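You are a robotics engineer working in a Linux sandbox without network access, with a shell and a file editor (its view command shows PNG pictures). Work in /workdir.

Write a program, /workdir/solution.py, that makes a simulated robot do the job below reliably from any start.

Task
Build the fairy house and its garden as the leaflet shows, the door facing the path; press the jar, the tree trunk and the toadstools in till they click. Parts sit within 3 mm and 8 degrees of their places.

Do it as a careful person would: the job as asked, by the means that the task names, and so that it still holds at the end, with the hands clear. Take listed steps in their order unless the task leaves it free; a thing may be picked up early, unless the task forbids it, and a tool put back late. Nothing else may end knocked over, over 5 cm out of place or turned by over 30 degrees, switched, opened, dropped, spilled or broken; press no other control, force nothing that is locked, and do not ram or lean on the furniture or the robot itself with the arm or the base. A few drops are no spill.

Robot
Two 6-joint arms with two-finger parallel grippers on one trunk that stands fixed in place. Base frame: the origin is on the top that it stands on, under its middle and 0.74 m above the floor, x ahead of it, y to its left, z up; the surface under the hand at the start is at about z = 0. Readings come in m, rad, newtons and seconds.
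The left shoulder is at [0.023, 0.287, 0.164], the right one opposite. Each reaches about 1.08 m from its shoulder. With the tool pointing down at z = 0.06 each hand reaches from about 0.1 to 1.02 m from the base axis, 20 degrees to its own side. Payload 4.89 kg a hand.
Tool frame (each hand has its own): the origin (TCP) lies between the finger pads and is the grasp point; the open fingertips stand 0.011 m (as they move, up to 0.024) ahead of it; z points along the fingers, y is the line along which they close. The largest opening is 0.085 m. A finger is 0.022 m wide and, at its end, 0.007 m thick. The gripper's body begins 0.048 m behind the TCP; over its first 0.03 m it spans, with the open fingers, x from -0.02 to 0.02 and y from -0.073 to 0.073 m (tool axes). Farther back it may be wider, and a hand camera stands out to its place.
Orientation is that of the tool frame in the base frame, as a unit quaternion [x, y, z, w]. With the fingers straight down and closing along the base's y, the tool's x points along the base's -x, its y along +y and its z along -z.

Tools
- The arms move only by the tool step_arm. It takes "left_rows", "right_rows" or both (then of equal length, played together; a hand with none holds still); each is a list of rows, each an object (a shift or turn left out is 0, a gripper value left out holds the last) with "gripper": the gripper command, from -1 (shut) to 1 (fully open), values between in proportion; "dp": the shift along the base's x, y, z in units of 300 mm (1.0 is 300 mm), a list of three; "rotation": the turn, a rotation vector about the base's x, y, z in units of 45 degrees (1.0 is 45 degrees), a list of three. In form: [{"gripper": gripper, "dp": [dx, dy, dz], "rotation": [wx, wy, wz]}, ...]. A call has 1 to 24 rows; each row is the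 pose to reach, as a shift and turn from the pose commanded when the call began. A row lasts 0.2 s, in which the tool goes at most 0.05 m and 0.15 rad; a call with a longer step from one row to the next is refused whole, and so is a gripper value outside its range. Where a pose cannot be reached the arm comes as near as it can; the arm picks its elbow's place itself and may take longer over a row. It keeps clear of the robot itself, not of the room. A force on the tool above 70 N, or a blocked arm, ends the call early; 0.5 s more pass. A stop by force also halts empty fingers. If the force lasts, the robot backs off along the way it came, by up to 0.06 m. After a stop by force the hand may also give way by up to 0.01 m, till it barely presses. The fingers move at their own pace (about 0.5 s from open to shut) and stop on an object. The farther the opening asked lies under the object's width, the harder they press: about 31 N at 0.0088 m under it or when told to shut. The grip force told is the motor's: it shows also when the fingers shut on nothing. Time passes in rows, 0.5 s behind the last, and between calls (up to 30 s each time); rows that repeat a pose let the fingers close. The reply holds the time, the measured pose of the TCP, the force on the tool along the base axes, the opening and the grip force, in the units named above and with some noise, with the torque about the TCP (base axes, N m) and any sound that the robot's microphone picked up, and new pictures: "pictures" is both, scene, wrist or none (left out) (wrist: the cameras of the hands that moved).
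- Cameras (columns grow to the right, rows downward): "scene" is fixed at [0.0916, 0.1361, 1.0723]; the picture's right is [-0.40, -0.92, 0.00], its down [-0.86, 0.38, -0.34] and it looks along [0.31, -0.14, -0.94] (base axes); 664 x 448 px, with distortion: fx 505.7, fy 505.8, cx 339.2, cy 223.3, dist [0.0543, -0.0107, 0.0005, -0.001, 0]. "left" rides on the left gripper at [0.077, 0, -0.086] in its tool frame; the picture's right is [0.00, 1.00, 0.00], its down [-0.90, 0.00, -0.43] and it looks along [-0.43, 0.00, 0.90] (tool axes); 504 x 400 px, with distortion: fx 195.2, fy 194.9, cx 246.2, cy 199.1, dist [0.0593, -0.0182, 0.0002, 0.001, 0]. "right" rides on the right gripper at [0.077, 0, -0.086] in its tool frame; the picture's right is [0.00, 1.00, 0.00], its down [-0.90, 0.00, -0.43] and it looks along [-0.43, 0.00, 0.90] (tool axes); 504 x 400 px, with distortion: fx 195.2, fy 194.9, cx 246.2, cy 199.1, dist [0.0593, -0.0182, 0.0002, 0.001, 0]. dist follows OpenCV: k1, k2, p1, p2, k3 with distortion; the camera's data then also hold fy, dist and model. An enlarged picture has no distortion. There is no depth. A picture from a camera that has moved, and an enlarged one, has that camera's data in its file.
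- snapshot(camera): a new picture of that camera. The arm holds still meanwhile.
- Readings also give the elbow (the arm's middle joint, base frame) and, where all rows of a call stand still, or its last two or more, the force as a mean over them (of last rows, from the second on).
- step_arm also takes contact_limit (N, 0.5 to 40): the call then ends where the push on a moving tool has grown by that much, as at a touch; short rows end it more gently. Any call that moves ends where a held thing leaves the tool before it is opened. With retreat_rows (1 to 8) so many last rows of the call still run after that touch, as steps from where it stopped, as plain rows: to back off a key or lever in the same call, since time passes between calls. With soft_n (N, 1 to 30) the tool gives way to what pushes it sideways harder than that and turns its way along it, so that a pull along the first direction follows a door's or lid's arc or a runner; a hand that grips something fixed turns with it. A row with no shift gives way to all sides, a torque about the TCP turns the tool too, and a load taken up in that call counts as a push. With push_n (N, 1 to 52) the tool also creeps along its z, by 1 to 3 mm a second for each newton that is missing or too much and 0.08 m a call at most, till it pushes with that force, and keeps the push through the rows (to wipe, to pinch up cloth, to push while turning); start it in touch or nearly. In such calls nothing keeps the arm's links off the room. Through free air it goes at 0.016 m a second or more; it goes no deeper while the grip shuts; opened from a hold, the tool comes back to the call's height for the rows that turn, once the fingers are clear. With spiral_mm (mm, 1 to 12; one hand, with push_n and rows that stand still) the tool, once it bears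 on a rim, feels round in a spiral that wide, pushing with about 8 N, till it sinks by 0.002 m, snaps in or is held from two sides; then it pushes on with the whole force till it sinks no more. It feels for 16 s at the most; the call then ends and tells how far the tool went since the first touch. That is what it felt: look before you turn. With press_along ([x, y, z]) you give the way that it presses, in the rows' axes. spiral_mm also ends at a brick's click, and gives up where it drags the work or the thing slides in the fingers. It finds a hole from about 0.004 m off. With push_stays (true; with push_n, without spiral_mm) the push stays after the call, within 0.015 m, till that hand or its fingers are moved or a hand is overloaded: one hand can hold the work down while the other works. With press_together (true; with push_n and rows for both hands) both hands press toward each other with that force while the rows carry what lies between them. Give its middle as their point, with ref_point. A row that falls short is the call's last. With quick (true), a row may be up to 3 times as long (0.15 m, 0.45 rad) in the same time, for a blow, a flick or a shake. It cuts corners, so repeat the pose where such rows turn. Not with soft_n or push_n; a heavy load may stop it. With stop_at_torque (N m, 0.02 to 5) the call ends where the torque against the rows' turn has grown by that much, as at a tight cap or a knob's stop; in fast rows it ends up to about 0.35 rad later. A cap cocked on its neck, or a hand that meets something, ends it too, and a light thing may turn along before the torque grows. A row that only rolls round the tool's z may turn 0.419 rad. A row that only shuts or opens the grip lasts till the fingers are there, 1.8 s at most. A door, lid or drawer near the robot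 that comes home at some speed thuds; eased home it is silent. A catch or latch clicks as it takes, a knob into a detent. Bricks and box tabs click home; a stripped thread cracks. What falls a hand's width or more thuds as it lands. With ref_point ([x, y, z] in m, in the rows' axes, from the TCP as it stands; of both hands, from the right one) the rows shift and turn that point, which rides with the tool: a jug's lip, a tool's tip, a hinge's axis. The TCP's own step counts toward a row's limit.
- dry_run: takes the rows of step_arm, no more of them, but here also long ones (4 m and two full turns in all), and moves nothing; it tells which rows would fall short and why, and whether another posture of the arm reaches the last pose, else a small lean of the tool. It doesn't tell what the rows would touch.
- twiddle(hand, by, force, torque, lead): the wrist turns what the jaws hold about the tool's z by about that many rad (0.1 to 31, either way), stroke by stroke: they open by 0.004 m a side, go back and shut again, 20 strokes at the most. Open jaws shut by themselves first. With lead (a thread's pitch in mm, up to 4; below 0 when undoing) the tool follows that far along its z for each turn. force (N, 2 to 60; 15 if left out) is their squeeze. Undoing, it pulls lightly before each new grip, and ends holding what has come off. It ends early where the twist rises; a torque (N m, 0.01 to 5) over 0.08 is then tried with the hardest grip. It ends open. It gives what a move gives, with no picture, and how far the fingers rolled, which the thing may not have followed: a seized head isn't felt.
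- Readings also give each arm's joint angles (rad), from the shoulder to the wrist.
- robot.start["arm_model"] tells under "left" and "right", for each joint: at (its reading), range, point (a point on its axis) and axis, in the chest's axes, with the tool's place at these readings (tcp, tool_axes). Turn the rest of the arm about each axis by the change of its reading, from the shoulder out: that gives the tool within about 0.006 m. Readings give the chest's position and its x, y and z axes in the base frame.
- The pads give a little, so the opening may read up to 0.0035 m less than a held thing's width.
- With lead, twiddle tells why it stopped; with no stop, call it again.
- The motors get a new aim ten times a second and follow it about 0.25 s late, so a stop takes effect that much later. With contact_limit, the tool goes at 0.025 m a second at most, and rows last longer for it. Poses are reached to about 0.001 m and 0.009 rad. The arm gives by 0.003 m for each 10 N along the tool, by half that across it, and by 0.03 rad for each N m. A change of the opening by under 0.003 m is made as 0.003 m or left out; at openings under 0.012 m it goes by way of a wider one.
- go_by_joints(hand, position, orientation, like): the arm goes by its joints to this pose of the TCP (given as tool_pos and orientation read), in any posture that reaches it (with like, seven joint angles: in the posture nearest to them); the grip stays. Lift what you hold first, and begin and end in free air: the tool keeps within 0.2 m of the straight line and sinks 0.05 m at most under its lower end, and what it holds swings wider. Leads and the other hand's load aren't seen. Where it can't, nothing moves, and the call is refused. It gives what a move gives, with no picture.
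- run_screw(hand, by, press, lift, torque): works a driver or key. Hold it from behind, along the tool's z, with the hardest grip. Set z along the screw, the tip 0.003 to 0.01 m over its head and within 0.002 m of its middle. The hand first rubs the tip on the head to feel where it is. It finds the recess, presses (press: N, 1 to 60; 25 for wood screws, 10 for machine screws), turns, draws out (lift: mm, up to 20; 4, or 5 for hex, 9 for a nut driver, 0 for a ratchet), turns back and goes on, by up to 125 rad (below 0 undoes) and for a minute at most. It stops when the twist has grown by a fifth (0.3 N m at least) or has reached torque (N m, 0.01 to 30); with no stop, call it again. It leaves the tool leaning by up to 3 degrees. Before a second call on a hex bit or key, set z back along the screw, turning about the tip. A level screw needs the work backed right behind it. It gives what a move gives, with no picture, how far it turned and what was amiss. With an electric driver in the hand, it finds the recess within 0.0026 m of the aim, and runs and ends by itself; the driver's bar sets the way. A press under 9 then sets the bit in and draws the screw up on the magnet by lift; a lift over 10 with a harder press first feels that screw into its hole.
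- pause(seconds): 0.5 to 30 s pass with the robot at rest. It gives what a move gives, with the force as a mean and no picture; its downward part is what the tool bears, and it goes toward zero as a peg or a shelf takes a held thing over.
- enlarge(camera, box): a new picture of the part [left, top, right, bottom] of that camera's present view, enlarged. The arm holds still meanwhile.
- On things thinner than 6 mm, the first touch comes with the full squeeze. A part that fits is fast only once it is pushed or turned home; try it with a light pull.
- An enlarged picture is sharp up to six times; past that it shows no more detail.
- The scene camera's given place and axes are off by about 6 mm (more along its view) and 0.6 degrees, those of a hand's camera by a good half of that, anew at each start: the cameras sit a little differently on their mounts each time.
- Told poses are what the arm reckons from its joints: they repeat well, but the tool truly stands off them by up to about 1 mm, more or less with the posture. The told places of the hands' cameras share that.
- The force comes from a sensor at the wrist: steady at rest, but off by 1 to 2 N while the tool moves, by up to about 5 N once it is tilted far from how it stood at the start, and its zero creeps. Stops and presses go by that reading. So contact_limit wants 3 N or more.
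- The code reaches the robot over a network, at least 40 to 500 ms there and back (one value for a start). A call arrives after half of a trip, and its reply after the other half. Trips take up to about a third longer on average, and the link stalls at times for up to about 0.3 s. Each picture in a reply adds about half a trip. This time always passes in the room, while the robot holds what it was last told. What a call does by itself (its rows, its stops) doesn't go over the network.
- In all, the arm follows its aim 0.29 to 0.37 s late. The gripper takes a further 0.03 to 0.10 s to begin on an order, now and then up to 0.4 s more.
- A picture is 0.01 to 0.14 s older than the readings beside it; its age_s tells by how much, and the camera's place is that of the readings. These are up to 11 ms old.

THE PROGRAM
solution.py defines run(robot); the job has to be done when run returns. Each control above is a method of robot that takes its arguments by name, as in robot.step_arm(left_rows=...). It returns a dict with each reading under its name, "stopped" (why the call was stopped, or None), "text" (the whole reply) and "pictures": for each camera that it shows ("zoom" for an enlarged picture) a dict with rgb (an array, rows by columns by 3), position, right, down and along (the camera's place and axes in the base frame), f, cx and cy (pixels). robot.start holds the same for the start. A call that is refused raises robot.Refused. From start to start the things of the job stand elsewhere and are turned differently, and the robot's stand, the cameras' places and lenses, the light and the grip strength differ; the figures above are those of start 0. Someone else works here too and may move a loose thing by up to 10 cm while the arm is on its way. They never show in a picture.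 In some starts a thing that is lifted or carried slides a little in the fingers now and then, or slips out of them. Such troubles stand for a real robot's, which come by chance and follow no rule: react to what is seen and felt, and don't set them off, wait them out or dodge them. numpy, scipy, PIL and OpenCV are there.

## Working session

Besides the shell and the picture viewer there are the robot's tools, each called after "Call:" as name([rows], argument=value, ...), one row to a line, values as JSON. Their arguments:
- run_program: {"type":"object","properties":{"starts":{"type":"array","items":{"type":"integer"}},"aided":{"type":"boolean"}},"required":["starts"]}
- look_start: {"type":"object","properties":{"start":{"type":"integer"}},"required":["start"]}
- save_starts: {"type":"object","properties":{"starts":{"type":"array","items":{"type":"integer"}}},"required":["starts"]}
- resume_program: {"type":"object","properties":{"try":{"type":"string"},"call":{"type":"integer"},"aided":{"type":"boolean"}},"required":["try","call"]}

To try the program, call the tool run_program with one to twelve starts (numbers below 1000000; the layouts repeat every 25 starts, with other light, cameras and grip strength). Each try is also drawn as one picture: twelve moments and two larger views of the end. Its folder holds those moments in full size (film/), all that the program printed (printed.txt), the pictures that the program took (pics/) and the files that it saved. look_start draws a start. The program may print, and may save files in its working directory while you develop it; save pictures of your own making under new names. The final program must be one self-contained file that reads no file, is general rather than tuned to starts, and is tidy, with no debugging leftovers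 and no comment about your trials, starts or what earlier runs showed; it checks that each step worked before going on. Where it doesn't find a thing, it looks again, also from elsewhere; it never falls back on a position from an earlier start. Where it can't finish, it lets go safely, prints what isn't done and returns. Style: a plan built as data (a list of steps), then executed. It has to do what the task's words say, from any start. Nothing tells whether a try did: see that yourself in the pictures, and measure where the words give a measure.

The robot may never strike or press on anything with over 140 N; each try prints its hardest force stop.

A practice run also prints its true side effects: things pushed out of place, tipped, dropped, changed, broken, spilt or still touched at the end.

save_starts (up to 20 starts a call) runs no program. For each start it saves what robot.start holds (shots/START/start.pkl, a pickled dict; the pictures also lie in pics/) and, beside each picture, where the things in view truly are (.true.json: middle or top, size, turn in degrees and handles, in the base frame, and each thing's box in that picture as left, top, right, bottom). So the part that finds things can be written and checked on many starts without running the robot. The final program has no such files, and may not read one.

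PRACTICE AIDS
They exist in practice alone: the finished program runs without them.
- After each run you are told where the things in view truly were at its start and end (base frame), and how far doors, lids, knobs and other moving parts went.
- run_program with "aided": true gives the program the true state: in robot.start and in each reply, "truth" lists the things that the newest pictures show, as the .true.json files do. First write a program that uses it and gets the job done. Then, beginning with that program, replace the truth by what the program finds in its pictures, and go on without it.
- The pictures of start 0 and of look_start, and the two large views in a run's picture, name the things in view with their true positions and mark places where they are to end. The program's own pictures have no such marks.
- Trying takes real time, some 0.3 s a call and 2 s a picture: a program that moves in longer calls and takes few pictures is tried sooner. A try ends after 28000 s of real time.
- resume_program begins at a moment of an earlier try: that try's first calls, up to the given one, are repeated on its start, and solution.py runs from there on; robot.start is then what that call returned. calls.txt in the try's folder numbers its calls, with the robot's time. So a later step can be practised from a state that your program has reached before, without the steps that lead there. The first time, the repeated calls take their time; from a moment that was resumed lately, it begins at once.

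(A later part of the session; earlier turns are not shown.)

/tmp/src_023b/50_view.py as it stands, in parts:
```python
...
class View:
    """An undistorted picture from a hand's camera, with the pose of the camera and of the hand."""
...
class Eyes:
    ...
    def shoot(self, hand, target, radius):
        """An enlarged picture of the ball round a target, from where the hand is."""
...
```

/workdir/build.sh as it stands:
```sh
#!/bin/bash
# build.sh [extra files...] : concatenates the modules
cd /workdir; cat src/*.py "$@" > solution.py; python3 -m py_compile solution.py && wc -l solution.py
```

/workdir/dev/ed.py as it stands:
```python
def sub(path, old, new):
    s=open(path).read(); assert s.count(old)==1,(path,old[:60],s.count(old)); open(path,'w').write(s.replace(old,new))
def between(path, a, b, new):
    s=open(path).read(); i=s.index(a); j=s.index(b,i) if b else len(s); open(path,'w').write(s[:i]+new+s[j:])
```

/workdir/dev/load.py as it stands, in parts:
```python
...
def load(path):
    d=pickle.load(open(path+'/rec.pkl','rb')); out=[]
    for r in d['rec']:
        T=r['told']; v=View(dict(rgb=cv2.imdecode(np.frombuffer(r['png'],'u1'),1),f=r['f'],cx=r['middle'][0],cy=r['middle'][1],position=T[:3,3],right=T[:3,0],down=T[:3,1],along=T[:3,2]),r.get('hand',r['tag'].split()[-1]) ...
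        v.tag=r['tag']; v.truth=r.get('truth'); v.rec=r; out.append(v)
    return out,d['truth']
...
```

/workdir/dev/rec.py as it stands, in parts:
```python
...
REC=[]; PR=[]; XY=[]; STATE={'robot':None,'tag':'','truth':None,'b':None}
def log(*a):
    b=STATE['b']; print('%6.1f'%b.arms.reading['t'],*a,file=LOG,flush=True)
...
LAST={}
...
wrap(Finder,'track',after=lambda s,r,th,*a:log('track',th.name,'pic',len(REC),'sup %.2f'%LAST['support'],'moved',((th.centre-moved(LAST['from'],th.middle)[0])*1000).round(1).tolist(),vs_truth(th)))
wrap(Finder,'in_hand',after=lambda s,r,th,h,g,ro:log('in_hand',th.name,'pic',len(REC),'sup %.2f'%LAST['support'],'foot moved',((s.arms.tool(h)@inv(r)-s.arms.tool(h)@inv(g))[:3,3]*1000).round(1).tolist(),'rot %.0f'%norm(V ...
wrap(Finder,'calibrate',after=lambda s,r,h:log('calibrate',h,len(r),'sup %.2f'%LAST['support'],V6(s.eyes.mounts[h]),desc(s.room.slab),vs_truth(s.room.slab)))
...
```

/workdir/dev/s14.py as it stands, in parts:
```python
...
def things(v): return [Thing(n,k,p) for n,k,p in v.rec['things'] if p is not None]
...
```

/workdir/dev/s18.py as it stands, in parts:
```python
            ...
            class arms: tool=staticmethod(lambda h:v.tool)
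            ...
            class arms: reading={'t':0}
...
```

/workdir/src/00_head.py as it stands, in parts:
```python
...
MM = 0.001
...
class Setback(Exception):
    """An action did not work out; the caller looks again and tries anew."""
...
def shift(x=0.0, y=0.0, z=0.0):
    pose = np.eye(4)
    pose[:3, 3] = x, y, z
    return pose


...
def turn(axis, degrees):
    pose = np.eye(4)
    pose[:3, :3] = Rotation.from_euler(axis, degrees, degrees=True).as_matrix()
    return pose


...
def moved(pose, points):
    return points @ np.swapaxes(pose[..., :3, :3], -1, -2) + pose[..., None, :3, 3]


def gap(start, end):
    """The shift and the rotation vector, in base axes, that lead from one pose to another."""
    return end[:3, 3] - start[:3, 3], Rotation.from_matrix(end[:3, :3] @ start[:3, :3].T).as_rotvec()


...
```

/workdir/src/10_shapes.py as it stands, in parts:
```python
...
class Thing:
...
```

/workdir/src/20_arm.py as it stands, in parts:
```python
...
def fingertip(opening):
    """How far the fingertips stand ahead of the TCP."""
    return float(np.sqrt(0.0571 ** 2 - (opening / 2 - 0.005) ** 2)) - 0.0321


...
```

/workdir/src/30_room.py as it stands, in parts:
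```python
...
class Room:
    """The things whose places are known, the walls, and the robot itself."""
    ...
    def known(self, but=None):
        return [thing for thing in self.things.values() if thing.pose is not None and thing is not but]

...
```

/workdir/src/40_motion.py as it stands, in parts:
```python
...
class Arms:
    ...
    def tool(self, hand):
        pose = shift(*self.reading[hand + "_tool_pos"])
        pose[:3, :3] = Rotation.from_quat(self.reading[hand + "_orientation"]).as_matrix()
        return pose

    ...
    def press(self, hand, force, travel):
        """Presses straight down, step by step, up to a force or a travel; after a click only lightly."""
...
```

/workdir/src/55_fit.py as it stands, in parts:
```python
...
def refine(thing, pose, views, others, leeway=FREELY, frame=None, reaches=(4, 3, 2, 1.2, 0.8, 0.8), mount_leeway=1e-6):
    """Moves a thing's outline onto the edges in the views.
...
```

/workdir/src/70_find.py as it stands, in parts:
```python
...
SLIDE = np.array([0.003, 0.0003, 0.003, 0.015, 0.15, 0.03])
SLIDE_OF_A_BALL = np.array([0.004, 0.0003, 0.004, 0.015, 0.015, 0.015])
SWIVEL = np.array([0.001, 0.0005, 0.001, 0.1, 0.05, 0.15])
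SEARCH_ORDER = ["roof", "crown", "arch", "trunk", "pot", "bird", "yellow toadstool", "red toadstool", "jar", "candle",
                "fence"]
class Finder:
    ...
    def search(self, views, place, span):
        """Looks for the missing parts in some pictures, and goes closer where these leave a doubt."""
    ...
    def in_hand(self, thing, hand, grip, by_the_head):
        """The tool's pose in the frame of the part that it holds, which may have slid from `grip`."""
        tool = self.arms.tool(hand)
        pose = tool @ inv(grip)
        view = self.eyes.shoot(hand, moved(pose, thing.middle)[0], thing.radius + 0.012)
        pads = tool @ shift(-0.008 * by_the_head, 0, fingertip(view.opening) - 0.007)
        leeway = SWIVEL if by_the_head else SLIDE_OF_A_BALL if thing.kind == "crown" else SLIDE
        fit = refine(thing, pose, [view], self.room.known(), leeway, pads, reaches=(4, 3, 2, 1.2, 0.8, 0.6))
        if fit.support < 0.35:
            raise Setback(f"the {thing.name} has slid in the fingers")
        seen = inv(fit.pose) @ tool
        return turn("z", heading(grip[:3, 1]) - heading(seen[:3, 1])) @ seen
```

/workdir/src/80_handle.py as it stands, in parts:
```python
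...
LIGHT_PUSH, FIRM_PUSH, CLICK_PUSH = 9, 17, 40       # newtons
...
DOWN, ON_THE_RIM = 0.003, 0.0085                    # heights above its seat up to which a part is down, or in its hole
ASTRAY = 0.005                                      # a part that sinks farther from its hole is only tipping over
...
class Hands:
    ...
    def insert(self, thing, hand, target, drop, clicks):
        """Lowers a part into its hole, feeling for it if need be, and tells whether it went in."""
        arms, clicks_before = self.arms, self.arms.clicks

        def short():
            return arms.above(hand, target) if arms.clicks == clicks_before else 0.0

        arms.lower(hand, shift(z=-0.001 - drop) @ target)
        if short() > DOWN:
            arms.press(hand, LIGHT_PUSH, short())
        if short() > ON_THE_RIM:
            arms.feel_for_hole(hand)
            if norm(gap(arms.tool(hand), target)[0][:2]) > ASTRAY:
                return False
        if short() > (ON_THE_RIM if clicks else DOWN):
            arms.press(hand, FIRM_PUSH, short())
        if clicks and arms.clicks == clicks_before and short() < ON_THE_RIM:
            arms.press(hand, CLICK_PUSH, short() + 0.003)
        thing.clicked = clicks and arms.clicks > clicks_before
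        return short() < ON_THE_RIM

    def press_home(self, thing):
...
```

```bash
cd /workdir; ./build.sh; cd dev; cat > s55.py <<'E'
from s24 import *
import re,glob,sys,collections
KIND={'crown':'crown','toadstool':'red toadstool','fence':'fence','arch':'arch','pot':'pot','roof':'roof','trunk':'trunk','candle':'candle','bird':'bird','jar':'jar'}
NAME={'crown':'crown','toadstool':'toadstool','fence':'fence','arch':'arch','pot':'pot','roof':'roof','trunk':'trunk','candle':'candle','bird':'bird','jar':'jar'}
rng=np.random.default_rng(int(sys.argv[2])); res=[]
for f in sorted(glob.glob('/workdir/runs/%s*/log.txt'%sys.argv[1])):
    run=f.split('/')[-2]; R=pickle.load(open(f'/workdir/runs/{run}/rec.pkl','rb'))['rec']
    for l in open(f):
        m=re.search(r'in_hand (.*) pic (\d+) sup (\S+) .* belief \| err (\[.*?\]) +seen \| err (\[.*?\]) true tilt (\d+) yaw (\S+)',l)
        if not m or int(m[6])>3: continue
        k=m[1].split()[-1]
        if k in('fence','toadstool') and rng.random()<0.6: continue
        r=R[int(m[2])-1]; T=r['told']
        v=View(dict(rgb=cv2.imdecode(np.frombuffer(r['png'],'u1'),1),f=r['f'],cx=r['middle'][0],cy=r['middle'][1],position=T[:3,3],right=T[:3,0],down=T[:3,1],along=T[:3,2]),r['hand'],inv(T)@r['camera'],r['tool'],r['opening'])
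        if k=='bird' and v.opening<0.0145: continue
        room=Room([Thing(n,kk,p) for n,kk,p in r['things']]); th=room.things[m[1]]
        L=[t for t in r['truth'] if NAME[k] in t['name']]
        if not L: continue
        t=min(L,key=lambda t:norm(v.tool[:3,3]-t['centre'])); true=shift(*t['centre'])@turn('z',float(t['yaw']))@shift(*-th.middle)
        pads=v.tool@shift(0,0,fingertip(v.opening)-0.007); lee=SLIDE_OF_A_BALL if k=='crown' else SLIDE
        for size in (0,rng.uniform(4,9),rng.uniform(4,9)):
            a=rng.normal(0,0.7)+np.pi*(rng.random()<0.35)
            s=v.tool[:3,:3]@np.array([np.sin(a),0,np.cos(a)])*size*MM
            belief=shift(*-s)@true; fits=[]
            for dx,dz in ((0,0),(0,6),(0,-6),(5,0),(-5,0)):
                p=shift(*v.tool[:3,:3]@np.array([dx,0,dz])*MM)@belief
                ft=refine(th,p,[v],room.known(),lee,pads,reaches=(4,3,2,1.2,0.8,0.6))
                fits.append((ft.support,norm((ft.pose-true)[:2,3])*1000,(ft.pose-true)[2,3]*1000))
            res.append((k,size,fits))
pickle.dump(res,open('s55_%s.pkl'%sys.argv[1],'wb'))
E
export OPENBLAS_NUM_THREADS=1; (timeout 560 python3 s55.py 030 1 &  timeout 560 python3 s55.py 027 2; wait); cat > s56.py <<'E'
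import pickle,numpy as np
res=pickle.load(open('s55_030.pkl','rb'))+pickle.load(open('s55_027.pkl','rb'))
for k in sorted({r[0] for r in res}):
    for slid in (0,1):
        F=np.array([r[2] for r in res if r[0]==k and (r[1]>0)==slid]); out=[]
        for n,pen in ((1,0),(3,.05),(3,.1),(5,.05),(5,.1),(5,.2)):
            b=(F[:,:n,0]-pen*(np.arange(n)>0)).argmax(1); c=F[np.arange(len(F)),b]
            out.append('%.1f/%2.0f%%/%2.0f%%'%(np.sqrt((c[:,1]**2).mean()),100*(c[:,1]>3).mean(),100*(c[:,0]<.35).mean()))
        print('%-10s'%k,slid,len(F),'  '.join(out))
E
python3 s56.py
```

```text
2056 solution.py
arch       0 24 0.7/ 0%/ 0%  0.7/ 0%/ 0%  0.7/ 0%/ 0%  0.7/ 0%/ 0%  0.7/ 0%/ 0%  0.7/ 0%/ 0%
arch       1 48 2.9/25%/ 0%  1.9/ 8%/ 0%  2.1/12%/ 0%  1.2/ 4%/ 0%  1.5/ 8%/ 0%  1.9/10%/ 0%
bird       0 22 0.9/ 0%/ 0%  0.9/ 0%/ 0%  0.9/ 0%/ 0%  0.9/ 0%/ 0%  0.9/ 0%/ 0%  0.9/ 0%/ 0%
bird       1 44 3.5/18%/11%  1.3/ 2%/ 0%  1.4/ 2%/ 0%  1.0/ 0%/ 0%  1.0/ 0%/ 0%  1.0/ 0%/ 0%
candle     0 24 1.5/ 0%/ 0%  1.5/ 0%/ 0%  1.5/ 0%/ 0%  1.5/ 0%/ 0%  1.5/ 0%/ 0%  1.5/ 0%/ 0%
candle     1 48 3.6/19%/ 8%  2.2/ 2%/ 0%  2.2/ 2%/ 0%  1.4/ 0%/ 0%  1.4/ 0%/ 0%  1.4/ 0%/ 0%
crown      0 24 0.9/ 0%/ 0%  0.9/ 0%/ 0%  0.9/ 0%/ 0%  0.9/ 0%/ 0%  0.9/ 0%/ 0%  0.9/ 0%/ 0%
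crown      1 48 2.6/21%/25%  0.9/ 0%/ 0%  0.9/ 0%/ 0%  0.9/ 0%/ 0%  0.9/ 0%/ 0%  0.9/ 0%/ 0%
fence      0 48 0.6/ 0%/ 0%  0.7/ 0%/ 0%  0.6/ 0%/ 0%  0.6/ 0%/ 0%  0.6/ 0%/ 0%  0.6/ 0%/ 0%
fence      1 96 2.8/21%/ 0%  1.8/ 5%/ 0%  2.0/ 7%/ 0%  0.9/ 0%/ 0%  1.0/ 1%/ 0%  1.2/ 3%/ 0%
jar        0 24 1.4/ 4%/ 0%  1.4/ 4%/ 0%  1.4/ 4%/ 0%  1.5/ 8%/ 0%  1.4/ 4%/ 0%  1.4/ 4%/ 0%
jar        1 48 2.4/15%/15%  1.7/ 6%/ 0%  1.8/ 8%/ 0%  1.7/ 8%/ 0%  1.8/ 8%/ 0%  1.9/ 8%/ 2%
pot        0 24 1.0/ 0%/ 0%  1.0/ 0%/ 0%  1.0/ 0%/ 0%  1.0/ 0%/ 0%  1.0/ 0%/ 0%  1.0/ 0%/ 0%
pot        1 48 3.2/25%/19%  1.1/ 2%/ 2%  1.1/ 2%/ 2%  1.3/ 2%/ 2%  1.1/ 2%/ 2%  1.1/ 2%/ 2%
roof       0 24 0.7/ 0%/ 0%  0.7/ 0%/ 0%  0.7/ 0%/ 0%  0.7/ 0%/ 0%  0.7/ 0%/ 0%  0.7/ 0%/ 0%
roof       1 48 2.6/ 4%/ 8%  0.8/ 0%/ 0%  0.8/ 0%/ 0%  0.8/ 0%/ 0%  0.8/ 0%/ 0%  0.8/ 0%/ 0%
toadstool  0 33 1.7/ 0%/ 0%  1.8/ 3%/ 0%  1.7/ 0%/ 0%  1.8/ 3%/ 0%  1.7/ 0%/ 0%  1.7/ 0%/ 0%
toadstool  1 66 3.1/26%/17%  2.1/ 8%/ 3%  2.0/ 8%/ 3%  2.0/ 8%/ 2%  2.2/11%/ 2%  2.2/12%/ 2%
trunk      0 24 0.8/ 0%/ 0%  0.8/ 0%/ 0%  0.8/ 0%/ 0%  0.8/ 0%/ 0%  0.8/ 0%/ 0%  0.8/ 0%/ 0%
trunk      1 48 2.9/21%/ 6%  1.3/ 4%/ 2%  1.3/ 4%/ 2%  1.0/ 2%/ 0%  1.0/ 2%/ 0%  1.2/ 4%/ 2%
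```

```bash
cd /workdir; python3 - <<'E'
import sys; sys.path.insert(0,'dev')
from ed import *
sub('src/70_find.py','''SEARCH_ORDER = [''','''LONG_SLIDES = [shift(z=0.006), shift(z=-0.006), shift(x=0.005), shift(x=-0.005)]
SEARCH_ORDER = [''')
between('src/70_find.py','        pose = tool @ inv(grip)\n        view = self.eyes.shoot(hand, moved','        if fit.support < 0.35:\n            raise Setback(f"the {thing.name} has slid in','''        view = self.eyes.shoot(hand, moved(tool @ inv(grip), thing.middle)[0], thing.radius + 0.012)
        pads = tool @ shift(-0.008 * by_the_head, 0, fingertip(view.opening) - 0.007)
        leeway = SWIVEL if by_the_head else SLIDE_OF_A_BALL if thing.kind == "crown" else SLIDE
        fits = [refine(thing, tool @ slide @ inv(grip), [view], self.room.known(), leeway, pads,
                       reaches=(4, 3, 2, 1.2, 0.8, 0.6)) for slide in [shift()] + ([] if by_the_head else LONG_SLIDES)]
        fit = max(fits, key=lambda fit: fit.support + 0.08 * (fit is fits[0]))
''')
sub('src/80_handle.py','''            if norm(gap(arms.tool(hand), target)[0][:2]) > ASTRAY:
                return False
        if short() > (ON_THE_RIM if clicks else DOWN):
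            arms.press(hand, FIRM_PUSH, short())
        if clicks and arms.clicks == clicks_before and short() < ON_THE_RIM:
            arms.press(hand, CLICK_PUSH, short() + 0.003)
        thing.clicked = clicks and arms.clicks > clicks_before
        return short() < ON_THE_RIM
''','''            if short() > ON_THE_RIM or norm(gap(arms.tool(hand), target)[0][:2]) > ASTRAY:
                return False
        if clicks and arms.clicks == clicks_before:
            arms.press(hand, CLICK_PUSH, short() + 0.003)
        elif short() > DOWN:
            arms.press(hand, FIRM_PUSH, short())
        thing.clicked = clicks and arms.clicks > clicks_before
        return True
''')
E
sed -n '/def in_hand/,$p' src/70_find.py; sed -n '/def seat/,/def press_home/p' src/80_handle.py; grep -n "LAST\['support'\]" dev/rec.py | cut -c1-80
```

```text
    def in_hand(self, thing, hand, grip, by_the_head):
        """The tool's pose in the frame of the part that it holds, which may have slid from `grip`."""
        tool = self.arms.tool(hand)
        view = self.eyes.shoot(hand, moved(tool @ inv(grip), thing.middle)[0], thing.radius + 0.012)
        pads = tool @ shift(-0.008 * by_the_head, 0, fingertip(view.opening) - 0.007)
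        leeway = SWIVEL if by_the_head else SLIDE_OF_A_BALL if thing.kind == "crown" else SLIDE
        fits = [refine(thing, tool @ slide @ inv(grip), [view], self.room.known(), leeway, pads,
                       reaches=(4, 3, 2, 1.2, 0.8, 0.6)) for slide in [shift()] + ([] if by_the_head else LONG_SLIDES)]
        fit = max(fits, key=lambda fit: fit.support + 0.08 * (fit is fits[0]))
        if fit.support < 0.35:
            raise Setback(f"the {thing.name} has slid in the fingers")
        seen = inv(fit.pose) @ tool
        return turn("z", heading(grip[:3, 1]) - heading(seen[:3, 1])) @ seen


    def seat(self, thing, move, step):
        """Takes the part in the hand to its seat and puts it in.  A small slide is at first only partly believed."""
        hand, slab, host = move.hand, self.room.slab, self.room.things[step.host]
        end, by_the_head = move.end.copy(), thing.kind == "bird" and move.family.width <= HEAD_AND_BEAK
        drop, host_clicked = (inv(slab.pose) @ end)[2, 3] - step.height * MM, host.clicked
        for small in (0 if by_the_head else max(0.0045, 0.15 * thing.radius), 0):
            self.bring(thing, move, end)
            seen = self.finder.in_hand(thing, hand, self.grip, by_the_head)
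            if norm(gap(inv(seen), inv(self.grip))[0]) > small:
                self.hold(thing, seen)
                self.bring(thing, move, end)
            else:
                self.hold(thing, inv(between(inv(self.grip), inv(seen), [1 / 3])[0]))
            held = [replace(thing, pose=self.arms.tool(hand) @ inv(self.grip))]
            if host is not slab or angle((self.arms.tool(hand) @ CAMERA)[:3, 3] - end[:3, 3], UP) < STEEP_ENOUGH:
                self.finder.track(host, hand, end[:3, 3], 0.09 if host is slab else host.radius + 0.015, held)
            if host is not slab:
                end[:2, 3] = (move.end[:2, 3] + host.top[:2]) / 2
            target = end @ self.grip
            if not self.room.finger_room(hand, shift(z=0.006) @ target[None], move.family.width, spare=0)[0]:
                raise Setback(f"the {thing.name} has slid too far for its seat")
            self.line_up(hand, target)
            if self.insert(thing, hand, target, drop, step.clicks and drop < MM):
                return
            self.rise(hand)
            if host.clicked != host_clicked:
                raise Setback(f"the {host.name} has come loose")
        raise Setback(f"the {thing.name} does not go into its seat")

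    def insert(self, thing, hand, target, drop, clicks):
        """Lowers a part into its hole, feeling for it if need be, and tells whether it went in."""
        arms, clicks_before = self.arms, self.arms.clicks

        def short():
            return arms.above(hand, target) if arms.clicks == clicks_before else 0.0

        arms.lower(hand, shift(z=-0.001 - drop) @ target)
        if short() > DOWN:
            arms.press(hand, LIGHT_PUSH, short())
        if short() > ON_THE_RIM:
            arms.feel_for_hole(hand)
            if short() > ON_THE_RIM or norm(gap(arms.tool(hand), target)[0][:2]) > ASTRAY:
                return False
        if clicks and arms.clicks == clicks_before:
            arms.press(hand, CLICK_PUSH, short() + 0.003)
        elif short() > DOWN:
            arms.press(hand, FIRM_PUSH, short())
        thing.clicked = clicks and arms.clicks > clicks_before
        return True

    def press_home(self, thing):
58:    f=_ref(*a,**k); LAST['support']=f.support; LAST['fit']=f; LAST['from']=a[
60:wrap(Finder,'track',after=lambda s,r,th,*a:log('track',th.name,'pic',len(REC)
61:wrap(Finder,'in_hand',after=lambda s,r,th,h,g,ro:log('in_hand',th.name,'pic',
62:wrap(Finder,'calibrate',after=lambda s,r,h:log('calibrate',h,len(r),'sup %.2f
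64:wrap(Finder,'check_slab',after=lambda s,r:log('check_slab','sup %.2f'%LAST['s
```

```bash
cd /workdir; python3 - <<'E'
import sys; sys.path.insert(0,'dev')
from ed import *
sub('dev/rec.py',"LAST['support']=f.support;","LAST['support']=f.support; LAST['sups']=(LAST.get('sups',[])+[f.support])[-5:];")
sub('dev/rec.py',"""log('in_hand',th.name,'pic',len(REC),'sup %.2f'%LAST['support']""","""log('in_hand',th.name,'pic',len(REC),'sup %.2f'%(LAST['support'] if ro else max(LAST['sups']))""")
E
./build.sh dev/rec.py; awk 'length>120' src/*.py; cd dev; OPENBLAS_NUM_THREADS=1 python3 fake.py 2 | tail -5
```

```text
2148 solution.py
== start 2 19
The fairy house and its garden are built.
129 pictures, t 685.0999999999995 cpu 181
calls 316
```

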